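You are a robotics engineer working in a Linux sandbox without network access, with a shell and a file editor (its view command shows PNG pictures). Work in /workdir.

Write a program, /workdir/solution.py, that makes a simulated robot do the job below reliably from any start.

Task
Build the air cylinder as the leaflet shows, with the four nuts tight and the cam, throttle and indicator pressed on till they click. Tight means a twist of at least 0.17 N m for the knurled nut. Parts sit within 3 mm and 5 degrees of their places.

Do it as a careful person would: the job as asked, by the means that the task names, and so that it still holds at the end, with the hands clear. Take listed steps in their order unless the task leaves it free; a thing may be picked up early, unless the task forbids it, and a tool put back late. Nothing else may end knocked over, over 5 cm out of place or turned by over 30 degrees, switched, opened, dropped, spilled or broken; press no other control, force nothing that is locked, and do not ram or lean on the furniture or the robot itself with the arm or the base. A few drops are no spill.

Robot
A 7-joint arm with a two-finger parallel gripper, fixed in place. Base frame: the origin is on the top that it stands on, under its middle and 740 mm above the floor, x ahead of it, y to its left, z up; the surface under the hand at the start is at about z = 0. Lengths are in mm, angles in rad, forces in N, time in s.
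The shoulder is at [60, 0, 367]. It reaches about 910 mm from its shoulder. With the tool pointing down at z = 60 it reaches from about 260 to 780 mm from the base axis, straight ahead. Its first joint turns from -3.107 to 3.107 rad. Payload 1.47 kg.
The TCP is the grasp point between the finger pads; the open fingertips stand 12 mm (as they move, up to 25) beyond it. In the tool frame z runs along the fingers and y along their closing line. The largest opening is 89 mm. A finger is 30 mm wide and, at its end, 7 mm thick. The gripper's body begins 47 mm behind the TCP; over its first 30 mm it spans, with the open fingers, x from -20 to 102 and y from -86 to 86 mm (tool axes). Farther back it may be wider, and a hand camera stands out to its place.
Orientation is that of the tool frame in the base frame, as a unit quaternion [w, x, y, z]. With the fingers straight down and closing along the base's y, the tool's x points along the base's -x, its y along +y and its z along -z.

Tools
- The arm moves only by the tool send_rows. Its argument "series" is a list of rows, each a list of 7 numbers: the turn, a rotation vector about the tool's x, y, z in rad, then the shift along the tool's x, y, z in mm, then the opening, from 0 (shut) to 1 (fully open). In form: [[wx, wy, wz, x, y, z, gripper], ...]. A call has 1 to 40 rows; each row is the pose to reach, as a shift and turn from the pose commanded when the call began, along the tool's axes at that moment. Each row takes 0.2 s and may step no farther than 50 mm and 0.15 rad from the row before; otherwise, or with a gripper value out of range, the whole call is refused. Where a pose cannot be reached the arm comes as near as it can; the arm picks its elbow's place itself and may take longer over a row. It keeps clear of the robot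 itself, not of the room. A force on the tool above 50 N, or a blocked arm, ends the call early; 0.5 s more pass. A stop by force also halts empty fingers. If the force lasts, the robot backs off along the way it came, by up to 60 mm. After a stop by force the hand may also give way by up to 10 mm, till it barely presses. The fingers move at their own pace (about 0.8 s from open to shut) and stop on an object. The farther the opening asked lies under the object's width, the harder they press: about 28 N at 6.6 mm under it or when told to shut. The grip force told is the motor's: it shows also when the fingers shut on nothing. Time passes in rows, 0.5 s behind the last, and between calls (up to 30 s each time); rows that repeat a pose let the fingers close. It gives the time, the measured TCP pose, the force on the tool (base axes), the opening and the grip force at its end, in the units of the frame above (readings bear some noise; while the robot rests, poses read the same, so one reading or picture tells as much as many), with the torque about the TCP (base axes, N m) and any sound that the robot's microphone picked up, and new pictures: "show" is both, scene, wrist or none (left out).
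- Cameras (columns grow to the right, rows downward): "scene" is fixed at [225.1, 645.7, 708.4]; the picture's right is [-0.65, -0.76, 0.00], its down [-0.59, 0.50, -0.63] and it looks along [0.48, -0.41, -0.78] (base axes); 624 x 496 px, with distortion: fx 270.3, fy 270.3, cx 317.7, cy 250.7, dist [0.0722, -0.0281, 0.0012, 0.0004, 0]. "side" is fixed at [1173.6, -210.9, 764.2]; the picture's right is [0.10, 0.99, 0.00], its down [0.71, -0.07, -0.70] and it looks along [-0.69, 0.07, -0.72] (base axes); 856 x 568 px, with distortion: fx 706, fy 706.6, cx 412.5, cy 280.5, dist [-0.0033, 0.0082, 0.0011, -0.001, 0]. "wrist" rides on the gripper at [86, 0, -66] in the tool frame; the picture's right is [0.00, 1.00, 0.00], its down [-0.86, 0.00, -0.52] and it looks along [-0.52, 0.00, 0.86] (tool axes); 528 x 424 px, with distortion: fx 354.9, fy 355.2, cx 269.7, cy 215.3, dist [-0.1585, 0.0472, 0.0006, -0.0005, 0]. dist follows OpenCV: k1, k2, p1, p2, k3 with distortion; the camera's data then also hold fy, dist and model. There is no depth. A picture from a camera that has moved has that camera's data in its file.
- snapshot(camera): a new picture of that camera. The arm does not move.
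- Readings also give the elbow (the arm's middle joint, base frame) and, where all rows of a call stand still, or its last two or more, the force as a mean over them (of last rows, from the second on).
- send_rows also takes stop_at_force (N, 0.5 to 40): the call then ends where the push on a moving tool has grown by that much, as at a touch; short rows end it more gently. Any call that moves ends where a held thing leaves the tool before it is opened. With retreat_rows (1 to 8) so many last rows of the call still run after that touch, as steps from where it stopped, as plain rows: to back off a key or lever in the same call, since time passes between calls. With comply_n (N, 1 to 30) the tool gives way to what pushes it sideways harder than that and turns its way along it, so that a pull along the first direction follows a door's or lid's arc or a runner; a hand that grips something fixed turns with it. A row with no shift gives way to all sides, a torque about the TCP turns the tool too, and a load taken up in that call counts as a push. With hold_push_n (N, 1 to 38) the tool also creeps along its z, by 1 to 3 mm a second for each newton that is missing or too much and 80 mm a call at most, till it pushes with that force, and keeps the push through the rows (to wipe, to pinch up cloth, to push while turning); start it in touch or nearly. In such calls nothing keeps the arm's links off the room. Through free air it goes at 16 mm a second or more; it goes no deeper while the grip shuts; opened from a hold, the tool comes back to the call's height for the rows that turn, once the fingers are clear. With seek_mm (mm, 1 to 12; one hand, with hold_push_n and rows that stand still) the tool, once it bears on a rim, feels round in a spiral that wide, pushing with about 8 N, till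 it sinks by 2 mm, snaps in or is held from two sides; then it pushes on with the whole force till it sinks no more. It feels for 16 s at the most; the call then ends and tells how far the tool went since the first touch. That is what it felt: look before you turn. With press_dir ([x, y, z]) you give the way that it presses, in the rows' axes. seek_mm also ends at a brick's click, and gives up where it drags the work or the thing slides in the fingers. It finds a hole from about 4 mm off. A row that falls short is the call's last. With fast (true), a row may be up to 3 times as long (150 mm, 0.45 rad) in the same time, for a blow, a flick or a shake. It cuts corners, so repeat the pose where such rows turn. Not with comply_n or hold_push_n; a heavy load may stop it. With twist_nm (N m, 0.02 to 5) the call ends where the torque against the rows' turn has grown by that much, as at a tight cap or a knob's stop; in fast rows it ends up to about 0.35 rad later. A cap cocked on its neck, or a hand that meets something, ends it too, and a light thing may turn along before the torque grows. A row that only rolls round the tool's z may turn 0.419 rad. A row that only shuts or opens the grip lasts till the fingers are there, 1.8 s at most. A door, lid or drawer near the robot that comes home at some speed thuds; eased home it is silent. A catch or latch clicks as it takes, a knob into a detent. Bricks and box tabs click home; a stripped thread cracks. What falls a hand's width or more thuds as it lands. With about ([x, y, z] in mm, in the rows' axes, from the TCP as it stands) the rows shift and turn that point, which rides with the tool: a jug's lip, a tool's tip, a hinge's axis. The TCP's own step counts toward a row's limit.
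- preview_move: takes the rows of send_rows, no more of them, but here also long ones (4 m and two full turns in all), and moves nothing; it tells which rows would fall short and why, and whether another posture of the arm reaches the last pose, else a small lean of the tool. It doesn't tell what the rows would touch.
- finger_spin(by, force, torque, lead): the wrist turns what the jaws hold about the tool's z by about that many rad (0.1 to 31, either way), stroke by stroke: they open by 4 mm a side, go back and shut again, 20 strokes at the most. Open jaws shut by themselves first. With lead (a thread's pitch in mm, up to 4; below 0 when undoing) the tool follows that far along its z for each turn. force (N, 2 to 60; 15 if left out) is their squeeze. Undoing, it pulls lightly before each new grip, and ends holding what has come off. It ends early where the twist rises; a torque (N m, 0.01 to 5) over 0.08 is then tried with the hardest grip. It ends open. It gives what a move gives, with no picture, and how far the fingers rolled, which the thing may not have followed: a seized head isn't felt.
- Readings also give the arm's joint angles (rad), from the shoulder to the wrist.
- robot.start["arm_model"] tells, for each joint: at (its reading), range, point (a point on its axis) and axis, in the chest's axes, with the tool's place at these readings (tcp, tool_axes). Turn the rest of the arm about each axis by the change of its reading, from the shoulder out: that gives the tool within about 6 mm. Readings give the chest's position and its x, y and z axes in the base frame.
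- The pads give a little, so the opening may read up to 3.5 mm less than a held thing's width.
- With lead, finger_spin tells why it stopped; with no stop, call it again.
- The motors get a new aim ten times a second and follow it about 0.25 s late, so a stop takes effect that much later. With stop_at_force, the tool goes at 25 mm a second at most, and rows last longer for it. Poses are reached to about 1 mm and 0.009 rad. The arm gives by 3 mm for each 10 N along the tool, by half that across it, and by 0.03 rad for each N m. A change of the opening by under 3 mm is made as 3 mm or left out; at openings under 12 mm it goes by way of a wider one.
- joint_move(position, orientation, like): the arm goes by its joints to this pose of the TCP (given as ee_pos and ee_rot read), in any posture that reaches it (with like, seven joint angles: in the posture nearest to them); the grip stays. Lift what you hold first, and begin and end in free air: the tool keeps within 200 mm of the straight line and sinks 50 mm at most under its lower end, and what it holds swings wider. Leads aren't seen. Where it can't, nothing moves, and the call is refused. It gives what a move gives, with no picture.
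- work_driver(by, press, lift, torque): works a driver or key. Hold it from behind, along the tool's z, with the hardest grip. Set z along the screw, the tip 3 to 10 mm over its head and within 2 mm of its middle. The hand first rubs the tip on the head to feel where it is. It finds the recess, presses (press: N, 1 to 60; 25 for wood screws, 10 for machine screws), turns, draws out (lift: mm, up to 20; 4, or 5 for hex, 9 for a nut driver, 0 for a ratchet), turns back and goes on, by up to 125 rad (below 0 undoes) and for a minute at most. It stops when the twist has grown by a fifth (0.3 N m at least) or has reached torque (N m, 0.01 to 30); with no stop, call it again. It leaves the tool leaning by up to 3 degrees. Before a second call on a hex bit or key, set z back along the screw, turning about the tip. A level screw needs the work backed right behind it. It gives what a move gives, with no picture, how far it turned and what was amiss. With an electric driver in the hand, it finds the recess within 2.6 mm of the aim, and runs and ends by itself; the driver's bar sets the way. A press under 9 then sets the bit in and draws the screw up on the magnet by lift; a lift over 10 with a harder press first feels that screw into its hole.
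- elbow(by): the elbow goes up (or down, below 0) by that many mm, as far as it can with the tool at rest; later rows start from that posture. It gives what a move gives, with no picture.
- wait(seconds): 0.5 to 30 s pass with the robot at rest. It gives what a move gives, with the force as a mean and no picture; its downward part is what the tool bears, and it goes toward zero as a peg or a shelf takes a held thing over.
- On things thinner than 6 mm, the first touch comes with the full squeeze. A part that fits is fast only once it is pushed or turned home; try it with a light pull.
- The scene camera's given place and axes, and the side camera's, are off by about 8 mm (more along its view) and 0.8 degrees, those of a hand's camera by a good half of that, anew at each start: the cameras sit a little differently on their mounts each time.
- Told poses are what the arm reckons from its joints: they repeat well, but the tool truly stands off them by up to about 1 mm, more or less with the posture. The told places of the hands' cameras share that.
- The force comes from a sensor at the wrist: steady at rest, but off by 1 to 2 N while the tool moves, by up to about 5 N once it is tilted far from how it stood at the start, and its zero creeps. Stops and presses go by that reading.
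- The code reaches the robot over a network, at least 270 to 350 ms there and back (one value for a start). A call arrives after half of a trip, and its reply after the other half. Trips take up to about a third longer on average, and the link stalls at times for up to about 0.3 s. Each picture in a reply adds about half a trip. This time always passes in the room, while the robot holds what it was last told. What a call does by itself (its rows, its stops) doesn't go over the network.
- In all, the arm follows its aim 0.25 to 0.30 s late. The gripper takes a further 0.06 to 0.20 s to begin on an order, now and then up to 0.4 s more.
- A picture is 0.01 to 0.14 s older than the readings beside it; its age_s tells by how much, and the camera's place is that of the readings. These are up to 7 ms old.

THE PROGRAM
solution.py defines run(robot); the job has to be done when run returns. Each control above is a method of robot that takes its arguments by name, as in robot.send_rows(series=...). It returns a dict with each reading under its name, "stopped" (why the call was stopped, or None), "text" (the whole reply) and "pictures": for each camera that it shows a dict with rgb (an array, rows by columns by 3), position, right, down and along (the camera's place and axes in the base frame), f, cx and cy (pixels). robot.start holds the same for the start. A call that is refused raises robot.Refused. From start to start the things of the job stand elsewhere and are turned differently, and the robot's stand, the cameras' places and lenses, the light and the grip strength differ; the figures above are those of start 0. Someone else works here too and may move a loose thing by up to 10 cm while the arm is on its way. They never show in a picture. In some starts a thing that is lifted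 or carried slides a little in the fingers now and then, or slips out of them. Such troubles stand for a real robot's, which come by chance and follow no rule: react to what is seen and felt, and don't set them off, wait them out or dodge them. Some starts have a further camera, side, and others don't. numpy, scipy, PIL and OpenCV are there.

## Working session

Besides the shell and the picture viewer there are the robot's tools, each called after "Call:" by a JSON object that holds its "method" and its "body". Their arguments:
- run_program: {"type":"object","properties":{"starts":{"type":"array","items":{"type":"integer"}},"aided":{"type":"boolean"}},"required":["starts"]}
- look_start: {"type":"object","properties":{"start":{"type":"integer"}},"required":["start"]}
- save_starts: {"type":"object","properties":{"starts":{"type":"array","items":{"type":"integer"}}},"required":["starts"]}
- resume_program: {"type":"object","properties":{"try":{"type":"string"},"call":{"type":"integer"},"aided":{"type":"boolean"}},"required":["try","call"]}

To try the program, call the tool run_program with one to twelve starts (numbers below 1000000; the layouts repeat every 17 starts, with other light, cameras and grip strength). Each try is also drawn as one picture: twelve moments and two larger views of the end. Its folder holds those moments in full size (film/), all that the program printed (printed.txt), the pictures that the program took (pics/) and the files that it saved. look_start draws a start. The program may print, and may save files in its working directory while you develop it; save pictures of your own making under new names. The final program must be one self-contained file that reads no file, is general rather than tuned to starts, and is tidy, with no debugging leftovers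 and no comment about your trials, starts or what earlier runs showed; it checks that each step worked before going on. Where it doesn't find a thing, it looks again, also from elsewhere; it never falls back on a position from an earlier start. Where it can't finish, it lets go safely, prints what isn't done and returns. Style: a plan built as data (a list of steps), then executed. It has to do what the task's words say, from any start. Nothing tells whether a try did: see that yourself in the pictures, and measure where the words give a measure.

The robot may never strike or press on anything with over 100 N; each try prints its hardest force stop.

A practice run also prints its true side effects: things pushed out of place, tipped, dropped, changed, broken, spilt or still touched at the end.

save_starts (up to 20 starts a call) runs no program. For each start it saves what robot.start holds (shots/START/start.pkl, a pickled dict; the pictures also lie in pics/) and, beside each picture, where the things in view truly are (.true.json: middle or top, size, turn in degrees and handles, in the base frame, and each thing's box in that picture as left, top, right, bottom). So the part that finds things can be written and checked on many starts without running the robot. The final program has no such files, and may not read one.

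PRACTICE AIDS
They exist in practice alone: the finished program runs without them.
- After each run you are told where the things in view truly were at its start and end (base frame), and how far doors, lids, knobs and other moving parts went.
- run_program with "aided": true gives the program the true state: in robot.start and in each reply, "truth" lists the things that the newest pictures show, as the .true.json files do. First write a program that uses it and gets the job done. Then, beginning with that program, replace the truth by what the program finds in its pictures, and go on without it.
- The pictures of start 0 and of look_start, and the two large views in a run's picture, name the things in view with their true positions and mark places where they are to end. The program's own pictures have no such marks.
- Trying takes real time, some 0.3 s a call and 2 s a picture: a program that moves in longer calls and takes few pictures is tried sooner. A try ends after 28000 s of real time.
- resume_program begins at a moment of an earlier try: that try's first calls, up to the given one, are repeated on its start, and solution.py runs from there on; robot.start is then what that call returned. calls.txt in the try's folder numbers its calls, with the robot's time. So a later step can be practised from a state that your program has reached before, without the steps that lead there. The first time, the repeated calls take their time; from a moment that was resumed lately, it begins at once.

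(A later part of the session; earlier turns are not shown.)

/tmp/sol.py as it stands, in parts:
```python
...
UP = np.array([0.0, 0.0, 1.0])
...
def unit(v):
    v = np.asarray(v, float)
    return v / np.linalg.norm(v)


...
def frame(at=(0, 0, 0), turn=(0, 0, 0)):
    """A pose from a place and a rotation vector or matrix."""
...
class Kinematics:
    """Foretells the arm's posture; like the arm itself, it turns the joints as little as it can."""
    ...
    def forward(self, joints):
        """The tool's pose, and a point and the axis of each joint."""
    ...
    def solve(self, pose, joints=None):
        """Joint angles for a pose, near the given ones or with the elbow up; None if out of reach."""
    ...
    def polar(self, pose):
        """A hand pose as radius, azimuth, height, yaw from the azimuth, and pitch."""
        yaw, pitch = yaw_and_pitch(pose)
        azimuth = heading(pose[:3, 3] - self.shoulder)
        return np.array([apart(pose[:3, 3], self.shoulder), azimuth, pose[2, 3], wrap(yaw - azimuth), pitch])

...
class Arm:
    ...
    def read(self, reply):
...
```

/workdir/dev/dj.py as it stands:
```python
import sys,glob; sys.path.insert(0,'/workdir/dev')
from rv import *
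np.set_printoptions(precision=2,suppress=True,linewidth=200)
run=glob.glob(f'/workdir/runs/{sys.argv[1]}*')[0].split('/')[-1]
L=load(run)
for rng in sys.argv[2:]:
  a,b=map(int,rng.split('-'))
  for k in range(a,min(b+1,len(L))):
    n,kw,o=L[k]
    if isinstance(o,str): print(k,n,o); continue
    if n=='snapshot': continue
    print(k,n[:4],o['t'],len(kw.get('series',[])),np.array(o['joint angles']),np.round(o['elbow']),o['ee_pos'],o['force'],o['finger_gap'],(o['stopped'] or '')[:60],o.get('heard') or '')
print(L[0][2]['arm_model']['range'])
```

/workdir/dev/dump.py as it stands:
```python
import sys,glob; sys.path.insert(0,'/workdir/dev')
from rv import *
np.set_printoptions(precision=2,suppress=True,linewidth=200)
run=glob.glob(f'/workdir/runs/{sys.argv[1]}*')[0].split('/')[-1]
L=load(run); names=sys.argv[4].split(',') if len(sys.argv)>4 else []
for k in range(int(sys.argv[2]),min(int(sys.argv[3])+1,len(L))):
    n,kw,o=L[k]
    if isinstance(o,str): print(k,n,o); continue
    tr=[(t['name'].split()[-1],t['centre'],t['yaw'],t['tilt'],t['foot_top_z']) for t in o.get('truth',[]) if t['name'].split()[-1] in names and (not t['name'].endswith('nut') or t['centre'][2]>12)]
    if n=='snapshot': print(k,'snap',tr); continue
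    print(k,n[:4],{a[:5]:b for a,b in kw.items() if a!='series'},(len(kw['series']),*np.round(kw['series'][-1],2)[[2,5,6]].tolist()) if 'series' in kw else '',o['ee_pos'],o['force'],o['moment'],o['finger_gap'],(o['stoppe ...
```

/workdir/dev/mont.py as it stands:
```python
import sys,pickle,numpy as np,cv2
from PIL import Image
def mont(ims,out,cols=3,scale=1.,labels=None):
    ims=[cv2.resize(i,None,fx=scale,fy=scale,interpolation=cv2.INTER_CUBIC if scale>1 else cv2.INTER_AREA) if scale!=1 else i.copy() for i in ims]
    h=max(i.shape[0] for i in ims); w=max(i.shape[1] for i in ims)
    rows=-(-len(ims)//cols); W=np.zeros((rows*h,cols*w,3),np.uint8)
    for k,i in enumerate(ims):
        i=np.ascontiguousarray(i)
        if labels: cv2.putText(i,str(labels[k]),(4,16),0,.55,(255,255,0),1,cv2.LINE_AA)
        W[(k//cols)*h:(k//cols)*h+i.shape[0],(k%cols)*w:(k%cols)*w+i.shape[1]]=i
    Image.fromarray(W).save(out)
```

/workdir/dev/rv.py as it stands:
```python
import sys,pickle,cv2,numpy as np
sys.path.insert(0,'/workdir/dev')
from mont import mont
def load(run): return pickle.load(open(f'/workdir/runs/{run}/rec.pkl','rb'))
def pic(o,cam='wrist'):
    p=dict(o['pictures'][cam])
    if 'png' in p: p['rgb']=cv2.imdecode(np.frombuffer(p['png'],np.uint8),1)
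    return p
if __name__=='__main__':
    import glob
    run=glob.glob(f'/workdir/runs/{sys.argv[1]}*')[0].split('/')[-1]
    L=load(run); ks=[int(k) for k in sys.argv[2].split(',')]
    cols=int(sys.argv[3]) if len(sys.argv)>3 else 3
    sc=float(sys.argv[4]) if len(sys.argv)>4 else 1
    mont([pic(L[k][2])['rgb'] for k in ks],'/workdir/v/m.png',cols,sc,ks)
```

```bash
cd /workdir; cat > dev/t21.py <<'EOF'
exec(open('/workdir/dev/data.py').read())
def swivel(kin,q):
    T,P,A=kin.forward(q); S,E,W=P[1],P[3],P[5]; ax=unit(W-S); e=unit((E-S)-ax*((E-S)@ax)); up=unit(UP-ax*ax[2]); side=np.cross(up,ax)
    return math.atan2(e@side,e@up)
if __name__=='__main__':
  for run in sys.argv[1:]:
    run=glob.glob(f'/workdir/runs/{run}*')[0].split('/')[-1]
    L=load(run); kin=Kinematics(L[0][2]); out=[]; prev=None
    for k,(n,kw,o) in enumerate(L):
        if isinstance(o,dict) and 'joint angles' in o:
            q=np.array(o['joint angles']); s=swivel(kin,q); T=kin.forward(q)[0]; p=kin.polar(T)
            if prev is not None and (n=='elbow' or abs(s-prev[0])>0.15):
                if n=='send_rows':
                    # prediction by the model
                    j=prev[1]; T0=kin.forward(j)[0]
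                    for row in kw['series']:
                        j2=kin.solve(T0@frame(row[3:6],row[:3]),j); j=j if j2 is None else j2
                    pr=f'pred {swivel(kin,j):+.2f}'
                else: pr=str(np.round(np.array(o['ee_pos'])-prev[3],1))+' '+str(o['stopped'])[:60]+f" dt {o['t']-prev[4]:.1f}"
                print(k,n[:5],f'{prev[0]:+.2f} -> {s:+.2f}',pr,'| r,az,z,psi,p',prev[2].round(1),p.round(1),'q2,q3',q[1:3])
            prev=s,q,p,np.array(o['ee_pos']),o['t']
EOF
python dev/t21.py 020_start148 | awk 'NR<75' | cut -c1-190
```

```text
2 send_ -0.82 -> -0.35 pred -0.36 | r,az,z,psi,p [429.   -0.1 400.1  -3.1  -0. ] [339.6   0.  400.3   0.   -0. ] q2,q3 [-0.55 -0.48]
3 elbow -0.35 -> -0.24 [ 0.6 -0.1  0.1] None dt 1.4 | r,az,z,psi,p [339.6   0.  400.3   0.   -0. ] [340.4  -0.  400.3   0.   -0. ] q2,q3 [-0.5  -0.35]
4 elbow -0.24 -> -0.24 [ 0.  -0.1  0.1] None dt 1.2 | r,az,z,psi,p [340.4  -0.  400.3   0.   -0. ] [340.3   0.  400.6   0.   -0. ] q2,q3 [-0.5  -0.35]
6 send_ -0.22 -> +0.03 pred +0.01 | r,az,z,psi,p [359.3  -0.  480.9   0.    0. ] [359.6   0.  480.6  -2.7  -0.1] q2,q3 [-0.47  0.03]
18 send_ -0.31 -> -0.54 pred -0.53 | r,az,z,psi,p [360.   -0.  479.9   1.8  -0.1] [360.2   0.  480.3   2.7  -0.1] q2,q3 [-0.61 -0.57]
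20 send_ -0.54 -> -0.21 pred -0.22 | r,az,z,psi,p [360.2   0.  480.3   2.7  -0.1] [362.3  -0.4 195.4   2.    0. ] q2,q3 [-0.24 -1.05]
22 send_ -0.21 -> +0.39 pred +0.39 | r,az,z,psi,p [362.3  -0.4 195.4   2.    0. ] [432.6  -0.4 183.5   0.5  -0.2] q2,q3 [ 0.45 -1.03]
24 send_ +0.39 -> -0.25 pred -0.21 | r,az,z,psi,p [432.6  -0.4 183.5   0.5  -0.2] [357.9  -0.4 199.7   0.    0.4] q2,q3 [-0.36 -0.78]
26 send_ -0.25 -> +0.32 pred +0.36 | r,az,z,psi,p [357.9  -0.4 199.7   0.    0.4] [433.4  -0.5 183.9  -0.5  -0.3] q2,q3 [ 0.4  -0.92]
30 elbow +0.44 -> +0.25 [ 0.1 -0.2 -0.1] None dt 14.0 | r,az,z,psi,p [362.1  -0.5 195.8  -2.   -0. ] [362.1  -0.5 195.6  -2.   -0. ] q2,q3 [ 0.27 -2.05]
31 send_ +0.25 -> -0.73 pred -0.74 | r,az,z,psi,p [362.1  -0.5 195.6  -2.   -0. ] [555.2  -0.3 168.8   0.   -0. ] q2,q3 [-0.85 -2.05]
40 send_ -0.75 -> -0.60 pred -0.60 | r,az,z,psi,p [555.   -0.3  93.9  -0.    0. ] [394.3  -0.4 212.5   0.1   0. ] q2,q3 [-0.58 -1.45]
48 elbow -0.53 -> -0.17 [ 0.1  0.4 -0.3] None dt 2.2 | r,az,z,psi,p [394.7  -0.4 165.    0.1  -0. ] [394.5  -0.4 164.6   0.1  -0. ] q2,q3 [-0.17 -1.91]
49 send_ -0.17 -> -0.50 pred -0.49 | r,az,z,psi,p [394.5  -0.4 164.6   0.1  -0. ] [784.9  -0.6 174.9  -0.    0.5] q2,q3 [-1.08 -2.57]
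63 elbow -0.46 -> -0.14 [-0.3 -0.8  0. ] None dt 1.6 | r,az,z,psi,p [673.2  -0.4 171.   -0.    0.5] [673.9  -0.4 171.9   0.    0.5] q2,q3 [-0.65 -2.91]
64 send_ -0.14 -> -0.44 pred -0.31 | r,az,z,psi,p [673.9  -0.4 171.9   0.    0.5] [679.9  -0.4 177.9   0.   -0. ] q2,q3 [-0.98 -2.61]
73 send_ -0.50 -> +0.21 pred +0.22 | r,az,z,psi,p [680.   -0.4 139.3   0.   -0. ] [394.9  -0.4 257.9   0.1   0. ] q2,q3 [ 0.25 -2.27]
77 send_ +0.12 -> -0.13 pred -0.12 | r,az,z,psi,p [393.9  -0.4 219.2   0.1  -0. ] [394.7  -0.4 151.6   0.1  -0. ] q2,q3 [-0.16 -2.19]
79 send_ -0.13 -> +0.08 pred +0.07 | r,az,z,psi,p [394.7  -0.4 151.6   0.1  -0. ] [394.6  -0.4 202.4   0.1   0. ] q2,q3 [ 0.09 -2.09]
81 elbow +0.08 -> +0.08 [-0.2  0.1 -0.4] None dt 1.8 | r,az,z,psi,p [394.6  -0.4 202.4   0.1   0. ] [394.4  -0.4 201.8   0.1  -0. ] q2,q3 [ 0.09 -2.09]
82 send_ +0.08 -> -0.37 pred -0.40 | r,az,z,psi,p [394.4  -0.4 201.8   0.1  -0. ] [553.4  -0.7 169.6   0.   -0. ] q2,q3 [-0.59 -2.45]
92 send_ -0.49 -> -0.77 pred -0.77 | r,az,z,psi,p [675.1  -0.7 168.9   0.   -0. ] [637.7  -0.7 173.5   1.5   0.2] q2,q3 [-1.01 -2.18]
94 elbow -0.77 -> -0.22 [-0.7 -0.4 -0.4] None dt 2.8 | r,az,z,psi,p [637.7  -0.7 173.5   1.5   0.2] [637.7  -0.7 173.7   1.5   0.2] q2,q3 [-0.76 -2.81]
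104 send_ -0.39 -> +0.07 pred +0.07 | r,az,z,psi,p [636.1  -0.7  53.3   0.9  -0. ] [394.7  -0.4 214.7   0.1  -0. ] q2,q3 [ 0.1  -2.37]
108 send_ +0.03 -> -0.13 pred -0.14 | r,az,z,psi,p [395.1  -0.4 197.7   0.1   0. ] [394.6  -0.4 127.2   0.1  -0. ] q2,q3 [-0.21 -2.49]
110 send_ -0.13 -> +0.04 pred +0.04 | r,az,z,psi,p [394.6  -0.4 127.2   0.1  -0. ] [394.5  -0.4 202.1   0.1  -0. ] q2,q3 [ 0.06 -2.36]
112 elbow +0.04 -> +0.04 [0.2 0.2 0. ] None dt 1.7 | r,az,z,psi,p [394.5  -0.4 202.1   0.1  -0. ] [394.5  -0.4 202.1   0.1  -0. ] q2,q3 [ 0.06 -2.36]
113 send_ +0.04 -> -0.39 pred -0.23 | r,az,z,psi,p [394.5  -0.4 202.1   0.1  -0. ] [825.5  -0.4 175.7  -0.    0.8] q2,q3 [-1.17 -2.72]
116 send_ -0.38 -> -0.57 pred -0.38 | r,az,z,psi,p [824.8  -0.4 175.5  -0.    0.8] [825.9  -0.4  32.   -0.    0.8] q2,q3 [-1.62 -2.6 ]
127 elbow -0.46 -> -0.17 [0.2 0.4 0. ] None dt 1.5 | r,az,z,psi,p [673.3  -0.4  85.1  -0.5   0.8] [673.2  -0.4  84.5  -0.5   0.8] q2,q3 [-0.86 -2.92]
128 send_ -0.17 -> -0.77 pred -0.60 | r,az,z,psi,p [673.2  -0.4  84.5  -0.5   0.8] [680.8  -0.4 171.   -0.    0. ] q2,q3 [-1.11 -2.26]
137 send_ -0.76 -> -0.49 pred -0.48 | r,az,z,psi,p [679.6  -0.4  71.3   0.   -0. ] [394.8  -0.4 233.6   0.1  -0. ] q2,q3 [-0.48 -1.33]
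146 elbow -0.42 -> -0.25 [-0.3  0.1 -0.5] None dt 2.0 | r,az,z,psi,p [395.5  -0.4 202.1   0.1   0. ] [395.5  -0.4 201.8   0.1  -0. ] q2,q3 [-0.24 -1.42]
147 send_ -0.25 -> -0.65 pred -0.61 | r,az,z,psi,p [395.5  -0.4 201.8   0.1  -0. ] [664.5  -0.5 169.3   0.3  -0. ] q2,q3 [-1.01 -2.35]
156 send_ -0.65 -> -0.23 pred -0.21 | r,az,z,psi,p [665.4  -0.5  48.1   0.3   0. ] [394.6  -0.4 208.6   0.1  -0. ] q2,q3 [-0.23 -1.34]
165 elbow -0.16 -> -0.16 [0.1 0.2 0.1] None dt 1.9 | r,az,z,psi,p [396.   -0.4 200.5   0.1  -0. ] [395.9  -0.4 200.5   0.1  -0. ] q2,q3 [-0.16 -1.38]
166 send_ -0.16 -> -0.50 pred -0.49 | r,az,z,psi,p [395.9  -0.4 200.5   0.1  -0. ] [558.9  -0.4 168.5  -0.   -0. ] q2,q3 [-0.69 -2.3 ]
175 send_ -0.50 -> -0.15 pred -0.17 | r,az,z,psi,p [557.   -0.4  55.1   0.   -0. ] [419.8  -0.4 201.8   0.    0. ] q2,q3 [-0.15 -1.79]
182 send_ -0.30 -> -0.12 pred -0.11 | r,az,z,psi,p [420.8  -0.4 152.4   0.    0. ] [421.7  -0.3 151.8  -2.6  -0. ] q2,q3 [-0.2  -2.52]
183 send_ -0.12 -> -0.78 pred -0.75 | r,az,z,psi,p [421.7  -0.3 151.8  -2.6  -0. ] [419.7  -0.4 151.9   2.6   0. ] q2,q3 [-0.79 -1.75]
186 send_ -0.77 -> -0.13 pred -0.12 | r,az,z,psi,p [420.7  -0.4 150.1   2.6   0. ] [420.5  -0.4 149.   -2.6  -0. ] q2,q3 [-0.21 -2.49]
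187 send_ -0.13 -> -0.77 pred -0.80 | r,az,z,psi,p [420.5  -0.4 149.   -2.6  -0. ] [420.3  -0.3 149.8   2.6   0. ] q2,q3 [-0.78 -1.76]
190 send_ -0.76 -> -0.12 pred -0.12 | r,az,z,psi,p [420.1  -0.3 149.7   2.6  -0. ] [420.5  -0.4 149.1  -2.6  -0. ] q2,q3 [-0.2  -2.53]
191 send_ -0.12 -> -0.76 pred -0.74 | r,az,z,psi,p [420.5  -0.4 149.1  -2.6  -0. ] [421.4  -0.4 149.6   2.6   0. ] q2,q3 [-0.78 -1.77]
194 send_ -0.76 -> -0.12 pred -0.11 | r,az,z,psi,p [420.6  -0.4 149.3   2.6   0. ] [420.6  -0.3 148.3  -2.6  -0. ] q2,q3 [-0.21 -2.53]
195 send_ -0.12 -> -0.73 pred -0.75 | r,az,z,psi,p [420.6  -0.3 148.3  -2.6  -0. ] [420.8  -0.3 150.    2.6  -0. ] q2,q3 [-0.75 -1.78]
198 send_ -0.73 -> -0.11 pred -0.11 | r,az,z,psi,p [420.9  -0.4 150.1   2.6  -0. ] [420.9  -0.4 149.1  -2.6   0. ] q2,q3 [-0.2  -2.55]
199 send_ -0.11 -> -0.74 pred -0.72 | r,az,z,psi,p [420.9  -0.4 149.1  -2.6   0. ] [421.2  -0.4 150.4   2.6  -0. ] q2,q3 [-0.75 -1.78]
202 send_ -0.73 -> -0.11 pred -0.11 | r,az,z,psi,p [420.9  -0.3 150.5   2.6  -0. ] [420.   -0.4 148.8  -2.6   0. ] q2,q3 [-0.2  -2.56]
203 send_ -0.11 -> -0.73 pred -0.71 | r,az,z,psi,p [420.   -0.4 148.8  -2.6   0. ] [421.1  -0.3 151.    2.6  -0. ] q2,q3 [-0.75 -1.78]
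206 send_ -0.73 -> -0.12 pred -0.11 | r,az,z,psi,p [420.8  -0.3 149.8   2.6  -0. ] [421.   -0.4 149.2  -2.6  -0. ] q2,q3 [-0.2  -2.52]
207 send_ -0.12 -> -0.72 pred -0.75 | r,az,z,psi,p [421.   -0.4 149.2  -2.6  -0. ] [421.4  -0.3 150.7   2.6   0. ] q2,q3 [-0.74 -1.78]
210 send_ -0.72 -> -0.41 pred -0.41 | r,az,z,psi,p [421.1  -0.4 150.5   2.6   0. ] [421.4  -0.4 149.8   0.9   0. ] q2,q3 [-0.44 -1.98]
214 elbow -0.38 -> -0.18 [ 0.1  0.1 -0.3] None dt 2.0 | r,az,z,psi,p [420.8  -0.4 171.3   0.9   0. ] [420.2  -0.3 170.8   0.9   0. ] q2,q3 [-0.21 -2.11]
215 send_ -0.18 -> +0.34 pred +0.36 | r,az,z,psi,p [420.2  -0.3 170.8   0.9   0. ] [326.2   0.  169.5  -0.    0. ] q2,q3 [ 0.37 -1.99]
218 send_ +0.34 -> +0.18 pred +0.21 | r,az,z,psi,p [326.4   0.  169.4  -0.    0. ] [325.1   0.   32.4  -0.   -0. ] q2,q3 [ 0.46 -0.39]
224 send_ +0.19 -> -0.35 pred -0.36 | r,az,z,psi,p [325.6   0.   55.   -0.   -0. ] [371.3  -0.5 203.9   0.2  -0. ] q2,q3 [-0.35 -1.25]
230 send_ -0.22 -> -0.05 pred -0.03 | r,az,z,psi,p [369.8  -0.5 153.    0.2  -0. ] [370.   -0.5 152.6  -2.6   0. ] q2,q3 [-0.05 -1.93]
231 send_ -0.05 -> -0.75 pred -0.91 | r,az,z,psi,p [370.   -0.5 152.6  -2.6   0. ] [371.8  -0.5 156.1   2.   -0. ] q2,q3 [-0.75 -1.61]
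234 send_ -0.76 -> -0.06 pred -0.05 | r,az,z,psi,p [373.7  -0.5 153.5   2.4  -0. ] [374.9  -0.5 153.1  -2.6   0. ] q2,q3 [-0.07 -2.01]
235 send_ -0.06 -> -0.75 pred -0.88 | r,az,z,psi,p [374.9  -0.5 153.1  -2.6   0. ] [375.1  -0.5 156.7   2.1  -0. ] q2,q3 [-0.74 -1.61]
238 send_ -0.75 -> -0.05 pred -0.04 | r,az,z,psi,p [368.1  -0.5 150.1   2.6  -0. ] [366.5  -0.5 150.7  -2.6   0. ] q2,q3 [-0.05 -2.02]
239 send_ -0.05 -> -0.81 pred -0.79 | r,az,z,psi,p [366.5  -0.5 150.7  -2.6   0. ] [372.1  -0.5 151.3   1.9  -0. ] q2,q3 [-0.81 -1.62]
242 send_ -0.76 -> -0.08 pred -0.06 | r,az,z,psi,p [370.5  -0.5 150.7   2.   -0. ] [372.9  -0.5 150.   -2.6   0. ] q2,q3 [-0.09 -2.01]
243 send_ -0.08 -> -0.76 pred -0.94 | r,az,z,psi,p [372.9  -0.5 150.   -2.6   0. ] [376.7  -0.6 154.    2.3  -0. ] q2,q3 [-0.75 -1.62]
246 send_ -0.74 -> -0.07 pred -0.05 | r,az,z,psi,p [369.5  -0.6 150.1   2.6  -0. ] [370.3  -0.6 149.9  -2.6   0. ] q2,q3 [-0.07 -2.05]
247 send_ -0.07 -> -0.74 pred -0.88 | r,az,z,psi,p [370.3  -0.6 149.9  -2.6   0. ] [374.8  -0.6 154.3   2.3  -0. ] q2,q3 [-0.74 -1.62]
250 send_ -0.81 -> -0.07 pred -0.06 | r,az,z,psi,p [370.7  -0.5 148.8   2.6  -0. ] [368.3  -0.5 149.2  -2.6   0. ] q2,q3 [-0.07 -2.05]
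251 send_ -0.07 -> -0.76 pred -0.87 | r,az,z,psi,p [368.3  -0.5 149.2  -2.6   0. ] [372.2  -0.5 150.7   2.3  -0. ] q2,q3 [-0.75 -1.64]
254 send_ -0.81 -> -0.06 pred -0.05 | r,az,z,psi,p [367.9  -0.5 149.7   2.6  -0. ] [367.3  -0.5 149.8  -2.6   0. ] q2,q3 [-0.07 -2.04]
255 send_ -0.06 -> -0.76 pred -0.86 | r,az,z,psi,p [367.3  -0.5 149.8  -2.6   0. ] [373.5  -0.6 152.6   1.9  -0.1] q2,q3 [-0.75 -1.63]
258 send_ -0.75 -> -0.07 pred -0.05 | r,az,z,psi,p [369.6  -0.5 150.5   2.3  -0. ] [369.8  -0.5 150.3  -2.6   0. ] q2,q3 [-0.07 -2.01]
259 send_ -0.07 -> -0.76 pred -0.90 | r,az,z,psi,p [369.8  -0.5 150.3  -2.6   0. ] [373.9  -0.6 152.7   2.2  -0.1] q2,q3 [-0.76 -1.62]
262 send_ -0.76 -> -0.07 pred -0.05 | r,az,z,psi,p [369.3  -0.5 150.6   2.5  -0. ] [369.7  -0.5 150.5  -2.6   0. ] q2,q3 [-0.07 -2.02]
```

```bash
cd /workdir; grep -l joint_move runs/*/calls.txt | head; grep -E "TROUBLE|twist|DONE|move|probe|push|seek|touch|pressed|examined" runs/020_start149/notes.txt | sed -n '18,200p' | cut -c1-170; python dev/dj.py 020_start149 562-600
```

```text
runs/003_start9/calls.txt
runs/004_start3/calls.txt
runs/006_start3/calls.txt
runs/007_start3/calls.txt
runs/008_start3/calls.txt
runs/009_start3/calls.txt
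runs/010_start3/calls.txt
runs/011_start1/calls.txt
runs/012_start0/calls.txt
runs/012_start1/calls.txt
[133 t=286 rt=256 cpu=22] probe [-27.69  28.01 124.9 ] [0.  0.2 0. ]
[134 t=289 rt=260 cpu=22] push [-28.05  27.59 120.  ] [-0.1 -0.5  0.4]
[167 t=374 rt=357 cpu=22] DONE screw on: nut None
[168 t=376 rt=358 cpu=23] move nut [329.23  -0.59  32.16   0.3    0.  ] [493.9   -0.75 152.16  -0.36   0.  ] True
[182 t=403 rt=379 cpu=23] probe [ 28.1  -27.79 119.9 ] [ 0.6 -0.8 -0.8]
[215 t=488 rt=530 cpu=23] DONE screw on: nut None
[216 t=490 rt=531 cpu=23] move nut [481.95  -0.29  32.16   0.     0.  ] [515.77  -0.65 152.16  -0.47   0.  ] True
[230 t=520 rt=560 cpu=24] probe [ 27.8   28.1  119.61] [ 0.2 -0.6 -0.3]
[263 t=603 rt=682 cpu=24] DONE screw on: nut None
[264 t=605 rt=683 cpu=24] move nut [282.59  -0.04  32.16   0.     0.  ] [441.47  -0.71 152.16  -0.41   0.  ] True
[278 t=637 rt=704 cpu=25] probe [-27.71 -27.47 123.89] [-0.1 -0.3 -0.6]
[279 t=639 rt=707 cpu=25] push [-28.72 -28.23 119.  ] [-0.7  1.   3. ]
[312 t=720 rt=821 cpu=25] DONE screw on: nut None
[324 t=758 rt=875 cpu=25] twist (-28, 28) 1.7743757649750755 the twist at the wrist rose to the torque asked for 32.4
[331 t=775 rt=897 cpu=25] twist (28, -28) 0.02837676299234282  32.4
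[338 t=800 rt=928 cpu=25] twist (28, 28) 0.09497441449921462 the twist at the wrist rose to the torque asked for 32.4
[347 t=832 rt=964 cpu=26] twist (-28, -28) 0.8903659046880392 the twist at the wrist rose to the torque asked for 33.6
[354 t=855 rt=991 cpu=26] twist (-28, 28) 0.05000382134488257 the twist at the wrist rose to the torque asked for 32.4
[361 t=881 rt=1027 cpu=26] twist (28, -28) 0.017996540429186414  32.4
[368 t=907 rt=1057 cpu=26] twist (28, 28) 0.012695982040794807 the twist at the wrist rose to the torque asked for 33.6
[375 t=932 rt=1090 cpu=26] twist (-28, -28) 0.17985279471228344  32.9
[382 t=958 rt=1125 cpu=26] twist (-28, 28) 0.18859738074411814  32.4
[389 t=980 rt=1153 cpu=26] twist (28, -28) 0.023248519654043065 the twist at the wrist rose to the torque asked for 32.9
[396 t=1007 rt=1188 cpu=27] twist (28, 28) 0.012580836110073879  32.9
[403 t=1030 rt=1211 cpu=27] twist (-28, -28) 0.046675729730008 the twist at the wrist rose to the torque asked for 33.6
[410 t=1054 rt=1237 cpu=27] twist (-28, 28) 0.026330149360533905 the twist at the wrist rose to the torque asked for 33.6
[417 t=1081 rt=1266 cpu=27] twist (28, -28) 0.007373843039819583 the twist at the wrist rose to the torque asked for 32.4
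[424 t=1105 rt=1290 cpu=27] twist (28, 28) 0.09735982445098168 the twist at the wrist rose to the torque asked for 33.6
[431 t=1131 rt=1318 cpu=27] twist (-28, -28) 0.20662576818666878  32.4
[432 t=1133 rt=1319 cpu=27] TROUBLE the nuts do not stay tight
[442 t=1164 rt=1349 cpu=28] twist (-28, 28) 0.2086084730375397 the twist at the wrist rose to the torque asked for 32.9
[449 t=1182 rt=1373 cpu=28] twist (28, -28) 0.026781391813452515  32.4
[456 t=1210 rt=1405 cpu=28] twist (28, 28) 0.023874411257657435  32.9
[463 t=1233 rt=1431 cpu=28] twist (-28, -28) 0.0221101116703446 the twist at the wrist rose to the torque asked for 33.6
[470 t=1257 rt=1457 cpu=29] twist (-28, 28) 0.018309322749560764 the twist at the wrist rose to the torque asked for 33.6
[477 t=1280 rt=1483 cpu=29] twist (28, -28) 0.025924457191218497 the twist at the wrist rose to the torque asked for 32.9
[484 t=1304 rt=1510 cpu=29] twist (28, 28) 0.020349890555591887 the twist at the wrist rose to the torque asked for 33.6
[491 t=1326 rt=1535 cpu=29] twist (-28, -28) 0.22710918995602603 the twist at the wrist rose to the torque asked for 32.9
[492 t=1328 rt=1536 cpu=29] DONE tighten: nuts None
[493 t=1329 rt=1536 cpu=29] move bush [493.31  -0.99  39.16   0.     0.  ] [478.57  -0.68 155.16  -0.44   0.  ] True
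[507 t=1359 rt=1564 cpu=30] probe [  0.09   0.2  116.81] [ 0.5 -1.   0.1]
[510 t=1363 rt=1569 cpu=30] DONE set in: bush None
[511 t=1364 rt=1569 cpu=30] move cam [284.86  -0.29  28.16   0.     0.  ] [478.19  -0.68 182.16  -0.44   0.  ] True
[525 t=1392 rt=1592 cpu=30] probe [ -0.43  -0.03 160.71] [ 0.  -1.4 -0.5]
[526 t=1394 rt=1598 cpu=30] push [  0.78   0.18 154.32] [-0.6 -0.9  3.4]
[530 t=1403 rt=1604 cpu=30] touch 1.3413601349978705 [ 0.  -1.1  0.2]
[531 t=1407 rt=1612 cpu=30] pressed -0.2586398650021522 [ 0.1 -1.2  0.4] 1
[534 t=1409 rt=1616 cpu=30] DONE press on: cam None
[535 t=1411 rt=1617 cpu=31] move throttle [346.96  -0.43  26.75  -1.4    0.  ] [383.52  -0.47  26.75   0.49   0.  ] False
[549 t=1442 rt=1638 cpu=32] move throttle [395.42  -0.46  28.15  -2.66   1.05] [428.74  -0.83  78.41  -1.86  -0.52] True
[563 t=1477 rt=1666 cpu=32] probe [-21.99 -61.67  45.43] [-0.2 -1.1 -0.3]
[564 t=1479 rt=1669 cpu=32] push [-22.31 -61.21  45.41] [-0.5 -1.4  0.6]
[565 t=1490 rt=1692 cpu=32] seek [-17.39 -67.59  30.43] [-1.  -1.4  0.4] stopped in row 5: it sank and bears again, or is held from two sides; the commanded pose is now t
[570 t=1510 rt=1707 cpu=32] touch -0.258639865002138 [-0.6 -1.9 -0.3]
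[571 t=1515 rt=1715 cpu=32] pressed -5.058639865002135 [-1.7 -1.1  1.6] 0
[573 t=1522 rt=1726 cpu=32] pressed -5.458639865002141 [-11.4   1.5  30.2] 0
[575 t=1525 rt=1733 cpu=32] TROUBLE the arm did not get there: it fell short
[582 t=1548 rt=1747 cpu=33] TROUBLE the throttle is not in its place
[597 t=1574 rt=1765 cpu=35] examined throttle [ 246.87 -276.82    8.55] (np.float64(1.0355317252637273), np.float64(0.8499207763913647), 0.5712218977447249, 1) [(array([ 
[598 t=1577 rt=1767 cpu=36] move throttle [335.25  -0.99  26.75  -1.13   0.  ] [384.    -1.02  26.75   0.     0.  ] False
[612 t=1607 rt=1786 cpu=37] move throttle [389.48  -1.02  32.02  -0.    -0.65] [405.33  -0.79  69.83   0.14   0.92] True
[626 t=1638 rt=1806 cpu=37] probe [-21.75 -61.44  44.75] [-0.5 -0.7 -0.2]
[627 t=1640 rt=1811 cpu=37] push [-22.37 -61.82  34.85] [ 2.6 -0.3  0.7]
[632 t=1664 rt=1827 cpu=37] touch 1.3413601349978563 [ 0.2 -0.7 -0.2]
[633 t=1667 rt=1835 cpu=37] pressed -0.05863986500213514 [-0.1 -0.8  0.1] 1
[636 t=1670 rt=1839 cpu=37] DONE press on: throttle None
[637 t=1672 rt=1842 cpu=40] move indicator [347.86  -0.14  27.19   0.18   0.  ] [376.53  -0.23  27.19  -1.01   0.  ] False
[652 t=1704 rt=1868 cpu=43] move indicator [377.67  -0.23  27.19  -1.01   0.  ] [376.53  -0.25  27.19   1.01   0.  ] False
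[659 t=1716 rt=1876 cpu=44] examined indicator [436.81 -89.41   8.  ] (np.float64(1.079334667140824), np.float64(0.8547241118669691), 0.6492211105477097, 1) [(array([436.
[660 t=1718 rt=1879 cpu=46] move indicator [382.01  -0.21  30.74  -0.99  -0.26] [374.98  -0.26  30.74   1.02  -0.26] False
[675 t=1753 rt=1909 cpu=50] move indicator [376.54  -0.26  27.19   1.01   0.  ] [376.53  -0.25  27.19   1.01   0.  ] False
[690 t=1784 rt=1929 cpu=51] move indicator [374.91  -0.26  31.47   1.02   0.65] [451.64  -0.85  68.83  -2.41  -0.92] True
[704 t=1818 rt=1957 cpu=52] probe [ 22.25 -61.99  35.18] [ 0.  -1.1 -0.1]
[709 t=1841 rt=1968 cpu=52] touch 1.241360134997862 [-0.2 -0.5  0.1]
[710 t=1845 rt=1974 cpu=52] pressed -0.05863986500213514 [-1.  -0.9  1.1] 1
[713 t=1848 rt=1977 cpu=52] DONE press on: indicator None
[720 t=1864 rt=1985 cpu=53] DONE stand back: cylinder None
562 send 1475.3 3 [-0.67  0.41 -0.34  2.34  1.17  0.71  0.69] [ 178. -115.  615.] [347.2, -318.0, 90.5] [-0.2, -1.3, -0.3] 16.8  
563 send 1477.0 8 [-0.67  0.42 -0.33  2.34  1.18  0.71  0.68] [ 179. -116.  614.] [347.1, -317.7, 87.2] [-0.2, -1.1, -0.3] 16.8 stopped in row 4: the force on the tool changed by as much a 
564 send 1478.6 10 [-0.67  0.42 -0.33  2.34  1.19  0.71  0.67] [ 179. -116.  614.] [347.2, -317.2, 87.1] [-0.5, -1.4, 0.6] 16.8 stopped in row 4: the force on the tool changed by as much a 
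565 send 1490.2 5 [-0.71  0.49 -0.32  2.3   1.21  0.74  0.59] [ 187. -131.  602.] [343.2, -325.2, 71.7] [-1.0, -1.4, 0.4] 16.8 stopped in row 5: it sank and bears again, or is held from t 
566 send 1491.9 2 [-0.71  0.49 -0.32  2.29  1.21  0.74  0.59] [ 187. -131.  602.] [343.3, -325.3, 71.7] [-0.2, -1.3, -0.1] 28.3  
567 send 1493.5 4 [-0.68  0.36 -0.37  2.34  1.09  0.77  0.71] [ 164. -108.  624.] [343.0, -325.2, 114.4] [0.0, -1.4, -0.3] 28.3  
568 send 1497.8 17 [-0.46  0.08 -0.32  2.34  0.04  0.73 -0.03] [117. -47. 655.] [366.9, -307.0, 203.3] [-0.1, -1.1, -0.5] 0.0  
569 send 1506.7 40 [-0.49  0.28 -0.28  2.38  0.16  0.5  -0.11] [167. -74. 635.] [367.6, -307.3, 123.8] [0.0, -1.3, -0.3] 0.0  
570 send 1510.0 13 [-0.51  0.34 -0.26  2.38  0.2   0.45 -0.14] [180. -82. 627.] [366.7, -307.7, 104.2] [-0.6, -1.9, -0.3] 0.0 stopped in row 12: the force on the tool changed by as much  
571 send 1514.8 22 [-0.56  0.35 -0.22  2.38  0.26  0.41 -0.21] [180. -88. 625.] [367.4, -312.3, 99.4] [-1.7, -1.1, 1.6] 0.0 stopped in row 20: the force on the tool changed by as much  
572 send 1516.2 3 [-0.51  0.33 -0.26  2.38  0.19  0.45 -0.14] [178. -81. 628.] [367.1, -307.3, 106.4] [0.1, -0.9, -0.3] 0.0  
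573 send 1521.7 23 [-0.56  0.35 -0.22  2.38  0.25  0.41 -0.2 ] [181. -89. 624.] [367.7, -312.7, 99.0] [-11.4, 1.5, 30.2] 0.0  
574 send 1523.3 4 [-0.51  0.36 -0.26  2.36  0.19  0.45 -0.13] [185. -85. 624.] [366.2, -312.1, 100.2] [-4.8, -13.3, 11.3] 0.0  
575 send 1525.4 6 [-0.43  0.2  -0.33  2.36  0.07  0.62 -0.02] [150. -60. 644.] [368.5, -302.0, 154.9] [-0.3, -1.1, -0.4] 0.0  
576 send 1526.9 2 [-0.43  0.2  -0.33  2.36  0.07  0.62 -0.02] [150. -60. 644.] [368.6, -302.0, 154.6] [-0.2, -0.9, -0.4] 7.9  
577 send 1528.1 2 [-0.42  0.15 -0.34  2.35  0.04  0.67 -0.01] [137. -54. 649.] [368.3, -301.8, 174.3] [-0.2, -1.1, -0.5] 7.9  
578 send 1530.6 8 [-0.41  0.69 -0.19  1.3   0.01  1.38 -0.46] [264. -99. 560.] [554.1, -321.7, 237.6] [-0.3, -1.9, -1.2] 88.8  
580 send 1535.9 17 [-0.24  0.06 -0.54  2.36  0.05  0.73  1.36] [114. -41. 657.] [364.7, -302.0, 206.0] [0.0, -1.3, -0.1] 0.0  
581 send 1544.7 40 [-0.29  0.28 -0.46  2.39  0.26  0.52  1.21] [174. -59. 635.] [364.8, -302.6, 125.9] [-0.1, -1.1, -0.4] 0.0  
582 send 1548.4 14 [-0.33  0.36 -0.41  2.39  0.33  0.45  1.16] [193. -68. 625.] [364.5, -302.5, 100.3] [-0.1, -1.3, -0.1] 0.0  
583 send 1549.9 2 [-0.33  0.36 -0.41  2.39  0.33  0.45  1.16] [193. -68. 625.] [364.5, -302.5, 100.3] [0.0, -1.2, -0.1] 7.9  
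584 send 1551.9 6 [-0.25  0.15 -0.53  2.39  0.13  0.63  1.3 ] [140. -48. 650.] [364.4, -302.2, 170.2] [-0.2, -1.1, -0.4] 7.9  
585 send 1556.5 18 [-0.4   0.68 -0.2   1.33  0.01  1.37 -0.46] [262. -96. 564.] [551.2, -318.8, 238.6] [-0.5, -1.0, -1.0] 88.3  
587 send 1560.5 11 [-0.5   0.39 -0.44  1.95  0.31  1.09  0.28] [186. -94. 620.] [374.4, -358.6, 192.3] [0.0, -1.3, -0.2] 88.3  
589 send 1563.4 7 [-0.4  -0.16 -0.45  2.78 -0.34  0.11  0.25] [ 50. -21. 664.] [348.3, -286.0, 203.7] [0.1, -1.3, -0.2] 88.3  
591 send 1566.3 7 [-0.48  0.4  -0.46  1.94  0.32  1.09  0.27] [189. -94. 619.] [375.5, -358.8, 192.0] [-0.3, -1.4, -0.4] 88.3  
594 send 1569.5 4 [-0.43 -0.04 -0.58  2.6  -0.04  0.57  0.3 ] [ 76. -39. 662.] [257.9, -312.9, 170.1] [-0.2, -1.5, -0.3] 88.3  
596 send 1573.8 14 [-0.1  -0.25 -0.98  2.72 -0.01  0.56 -1.58] [ 11. -39. 658.] [254.9, -272.2, 171.8] [-0.3, -1.3, -0.5] 88.3  
598 elbo 1576.7 0 [-0.44 -0.18 -0.62  2.72  0.18  0.57 -1.72] [ 39. -24. 663.] [254.9, -272.1, 171.6] [0.1, -1.3, -0.3] 88.3  
599 send 1582.5 21 [-0.91 -0.14 -0.08  2.72 -0.02  0.56  1.15] [ 63. -12. 664.] [245.4, -280.3, 169.6] [-0.2, -1.1, -0.3] 88.3  
[[-3.05433, 3.05433], [-2.02458, 2.05949], [-3.05433, 3.05433], [-0.05236, 3.15905], [-3.05433, 3.05433], [-1.65806, 3.10669], [-3.05433, 3.05433]]
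```

```bash
cd /workdir; python dev/dump.py 020_start149 548 586 throttle,base | cut -c1-250; sed -n '/^\[549/,/^\[565/p' runs/020_start149/notes.txt | cut -c1-170; python dev/rv.py 020_start149 551,554,558,561,579,586 3 0.9
```

```text
548 send {} (2, 0.0, 0.0, 0.37) [401.2, -175.5, 27.2] [0.1, -1.3, -0.5] [0.22, 0.04, 0.01] 33.6  
549 send {} (6, 0.0, -61.87, 0.37) [400.7, -176.0, 88.7] [-0.2, -1.2, -0.6] [0.2, -0.01, 0.01] 33.6  
550 send {} (31, 2.72, -82.44, 1.0) [415.1, -175.6, 171.1] [-0.2, -0.9, -0.5] [0.0, 0.1, -0.09] 88.8  
551 snap [('base', [419.0, -307.0, 63.0], -64.0, 0, [0.0, 126.0]), ('throttle', [397.0, -172.0, 9.0], 91.0, 90, [-3.0, 20.0])]
552 send {} (2, 0.0, 0.0, 0.37) [413.9, -176.0, 171.0] [-0.3, -1.1, -0.4] [0.01, 0.08, -0.11] 32.9  
553 send {'stop_': 5} (30, 0.01, 72.06, 0.37) [413.8, -171.6, 28.1] [-0.4, -0.9, -0.2] [0.0, 0.05, -0.08] 32.9  
554 snap [('base', [419.0, -307.0, 63.0], -64.0, 0, [0.0, 126.0]), ('throttle', [397.0, -172.0, 9.0], 91.0, 90, [-3.0, 20.0])]
555 send {} (2, 0.0, 0.0, 0.0) [413.7, -171.6, 28.2] [-0.3, -0.9, -0.2] [0.0, 0.04, -0.08] 16.8  
556 send {'stop_': 12} (3, 0.0, -3.85, 0.0) [413.2, -171.4, 36.2] [-0.5, -0.9, -1.0] [0.0, 0.12, -0.07] 16.8  
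557 send {} (2, 0.0, -7.04, 0.0) [412.9, -171.7, 49.9] [-0.6, -0.9, -1.1] [-0.01, 0.13, -0.09] 16.8  
558 snap [('base', [419.0, -307.0, 63.0], -64.0, 0, [0.0, 126.0]), ('throttle', [396.0, -172.0, 30.0], 91.0, 90, [19.0, 42.0])]
559 send {} (18, -0.48, -12.55, 0.0) [347.4, -317.8, 189.8] [0.0, -1.2, 0.2] [0.21, 0.01, 0.07] 16.8  
560 send {'stop_': 5} (20, -0.0, 82.38, 0.0) [347.3, -317.1, 97.0] [-0.1, -1.4, -0.3] [0.24, -0.02, 0.07] 16.8  
561 snap [('base', [419.0, -307.0, 63.0], -64.0, 0, [0.0, 126.0]), ('throttle', [364.0, -309.0, 79.0], -178.0, 2, [55.0, 104.0])]
562 send {'stop_': 5} (3, -0.0, 5.62, 0.0) [347.2, -318.0, 90.5] [-0.2, -1.3, -0.3] [0.22, -0.02, 0.06] 16.8  
563 send {'stop_': 3.5} (8, -0.0, 11.74, 0.0) [347.1, -317.7, 87.2] [-0.2, -1.1, -0.3] [0.2, -0.03, 0.05] 16.8 stopped in row 4: the force on 
564 send {'stop_': 7} (10, -0.01, 8.9, 0.0) [347.2, -317.2, 87.1] [-0.5, -1.4, 0.6] [0.2, -0.05, 0.05] 16.8 stopped in row 4: the force on 
565 send {'seek_': 3, 'hold_': 8, 'press': [0.49836165953133954, -0.001602822247813121, 0.8669677544580369]} (5, 0.0, 0.0, 0.0) [343.2, -325.2, 71.7] [-1.0, -1.4, 0.4] [0.21, -0.02, 0.06] 16.8 stopped in row 5: it sank and  
566 send {} (2, 0.0, 0.0, 0.32) [343.3, -325.3, 71.7] [-0.2, -1.3, -0.1] [0.22, -0.04, 0.05] 28.3  
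567 send {} (4, 0.0, -36.59, 0.32) [343.0, -325.2, 114.4] [0.0, -1.4, -0.3] [0.25, -0.03, 0.07] 28.3  
568 send {} (17, -1.82, -61.48, 0.0) [366.9, -307.0, 203.3] [-0.1, -1.1, -0.5] [0.19, 0.0, 0.0] 0.0  
569 send {'stop_': 4} (40, 0.0, 79.27, 0.0) [367.6, -307.3, 123.8] [0.0, -1.3, -0.3] [0.21, 0.02, 0.01] 0.0  
570 send {'stop_': 4} (13, 0.0, 23.65, 0.0) [366.7, -307.7, 104.2] [-0.6, -1.9, -0.3] [0.23, -0.02, 0.0] 0.0 stopped in row 12: the force o 
571 send {'stop_': 28} (22, 0.0, 22.0, 0.0) [367.4, -312.3, 99.4] [-1.7, -1.1, 1.6] [0.2, -0.11, 0.04] 0.0 stopped in row 20: the force o 
572 send {} (3, 0.0, -7.06, 0.0) [367.1, -307.3, 106.4] [0.1, -0.9, -0.3] [0.15, 0.02, 0.01] 0.0  
573 send {'stop_': 36} (23, 0.0, 22.0, 0.0) [367.7, -312.7, 99.0] [-11.4, 1.5, 30.2] [0.62, -0.97, 0.23] 0.0  
574 send {} (4, -0.0, -7.48, 0.0) [366.2, -312.1, 100.2] [-4.8, -13.3, 11.3] [0.72, -0.44, -0.14] 0.0  
575 send {} (6, 0.0, -63.06, 0.0) [368.5, -302.0, 154.9] [-0.3, -1.1, -0.4] [0.18, -0.03, 0.01] 0.0  
576 send {} (2, 0.0, 0.0, 0.09) [368.6, -302.0, 154.6] [-0.2, -0.9, -0.4] [0.16, -0.02, 0.0] 7.9  
577 send {} (2, 0.0, -19.99, 0.09) [368.3, -301.8, 174.3] [-0.2, -1.1, -0.5] [0.17, -0.02, 0.0] 7.9  
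578 send {} (8, -0.68, -70.54, 1.0) [554.1, -321.7, 237.6] [-0.3, -1.9, -1.2] [0.26, 0.02, -0.06] 88.8  
579 snap [('base', [416.0, -305.0, 63.0], -67.0, 0, [0.0, 126.0]), ('throttle', [247.0, -277.0, 9.0], 149.0, 90, [-3.0, 20.0])]
580 send {} (17, 2.06, 79.12, 0.0) [364.7, -302.0, 206.0] [0.0, -1.3, -0.1] [0.22, 0.01, 0.01] 0.0  
581 send {'stop_': 4} (40, 0.0, 79.32, 0.0) [364.8, -302.6, 125.9] [-0.1, -1.1, -0.4] [0.18, -0.01, 0.01] 0.0  
582 send {'stop_': 4} (14, 0.0, 25.68, 0.0) [364.5, -302.5, 100.3] [-0.1, -1.3, -0.1] [0.21, 0.0, 0.01] 0.0  
583 send {} (2, 0.0, 0.0, 0.09) [364.5, -302.5, 100.3] [0.0, -1.2, -0.1] [0.2, 0.01, 0.01] 7.9  
584 send {} (6, 0.0, -70.08, 0.09) [364.4, -302.2, 170.2] [-0.2, -1.1, -0.4] [0.2, 0.0, 0.01] 7.9  
585 send {} (18, -2.06, -68.43, 1.0) [551.2, -318.8, 238.6] [-0.5, -1.0, -1.0] [0.14, -0.02, -0.02] 88.3  
586 snap [('base', [416.0, -305.0, 63.0], -67.0, 0, [0.0, 126.0]), ('throttle', [247.0, -277.0, 9.0], 149.0, 90, [-3.0, 20.0])]
[549 t=1442 rt=1638 cpu=32] move throttle [395.42  -0.46  28.15  -2.66   1.05] [428.74  -0.83  78.41  -1.86  -0.52] True
[551 t=1449 rt=1643 cpu=32] spot throttle [-0.96  4.16 -0.  ] 0.64 0.8273331606664941
[554 t=1458 rt=1648 cpu=32] spot throttle [ 0.24 -0.2  -0.  ] 0.47 0.6327979647208394
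[555 t=1461 rt=1650 cpu=32] H [ 3.76  0.   45.76] [ 3.73  0.   45.66] 16.8
[558 t=1463 rt=1654 cpu=32] held Fit(x=array([-0.02,  0.18,  3.26, -0.04]), match=0.42394260649985455, count=94) [0.42, 0.42, 0.41]
[561 t=1473 rt=1663 cpu=32] held Fit(x=array([-0.  ,  0.17, -0.87,  0.04]), match=0.5844906171162924, count=96) [0.58, 0.3, 0.34]
[561 t=1473 rt=1663 cpu=32] base Fit(x=array([-0.32, -0.31,  0.  ]), match=0.6518096923828125, count=266)
[563 t=1477 rt=1666 cpu=32] probe [-21.99 -61.67  45.43] [-0.2 -1.1 -0.3]
[564 t=1479 rt=1669 cpu=32] push [-22.31 -61.21  45.41] [-0.5 -1.4  0.6]
[565 t=1490 rt=1692 cpu=32] seek [-17.39 -67.59  30.43] [-1.  -1.4  0.4] stopped in row 5: it sank and bears again, or is held from two sides; the commanded pose is now t
```

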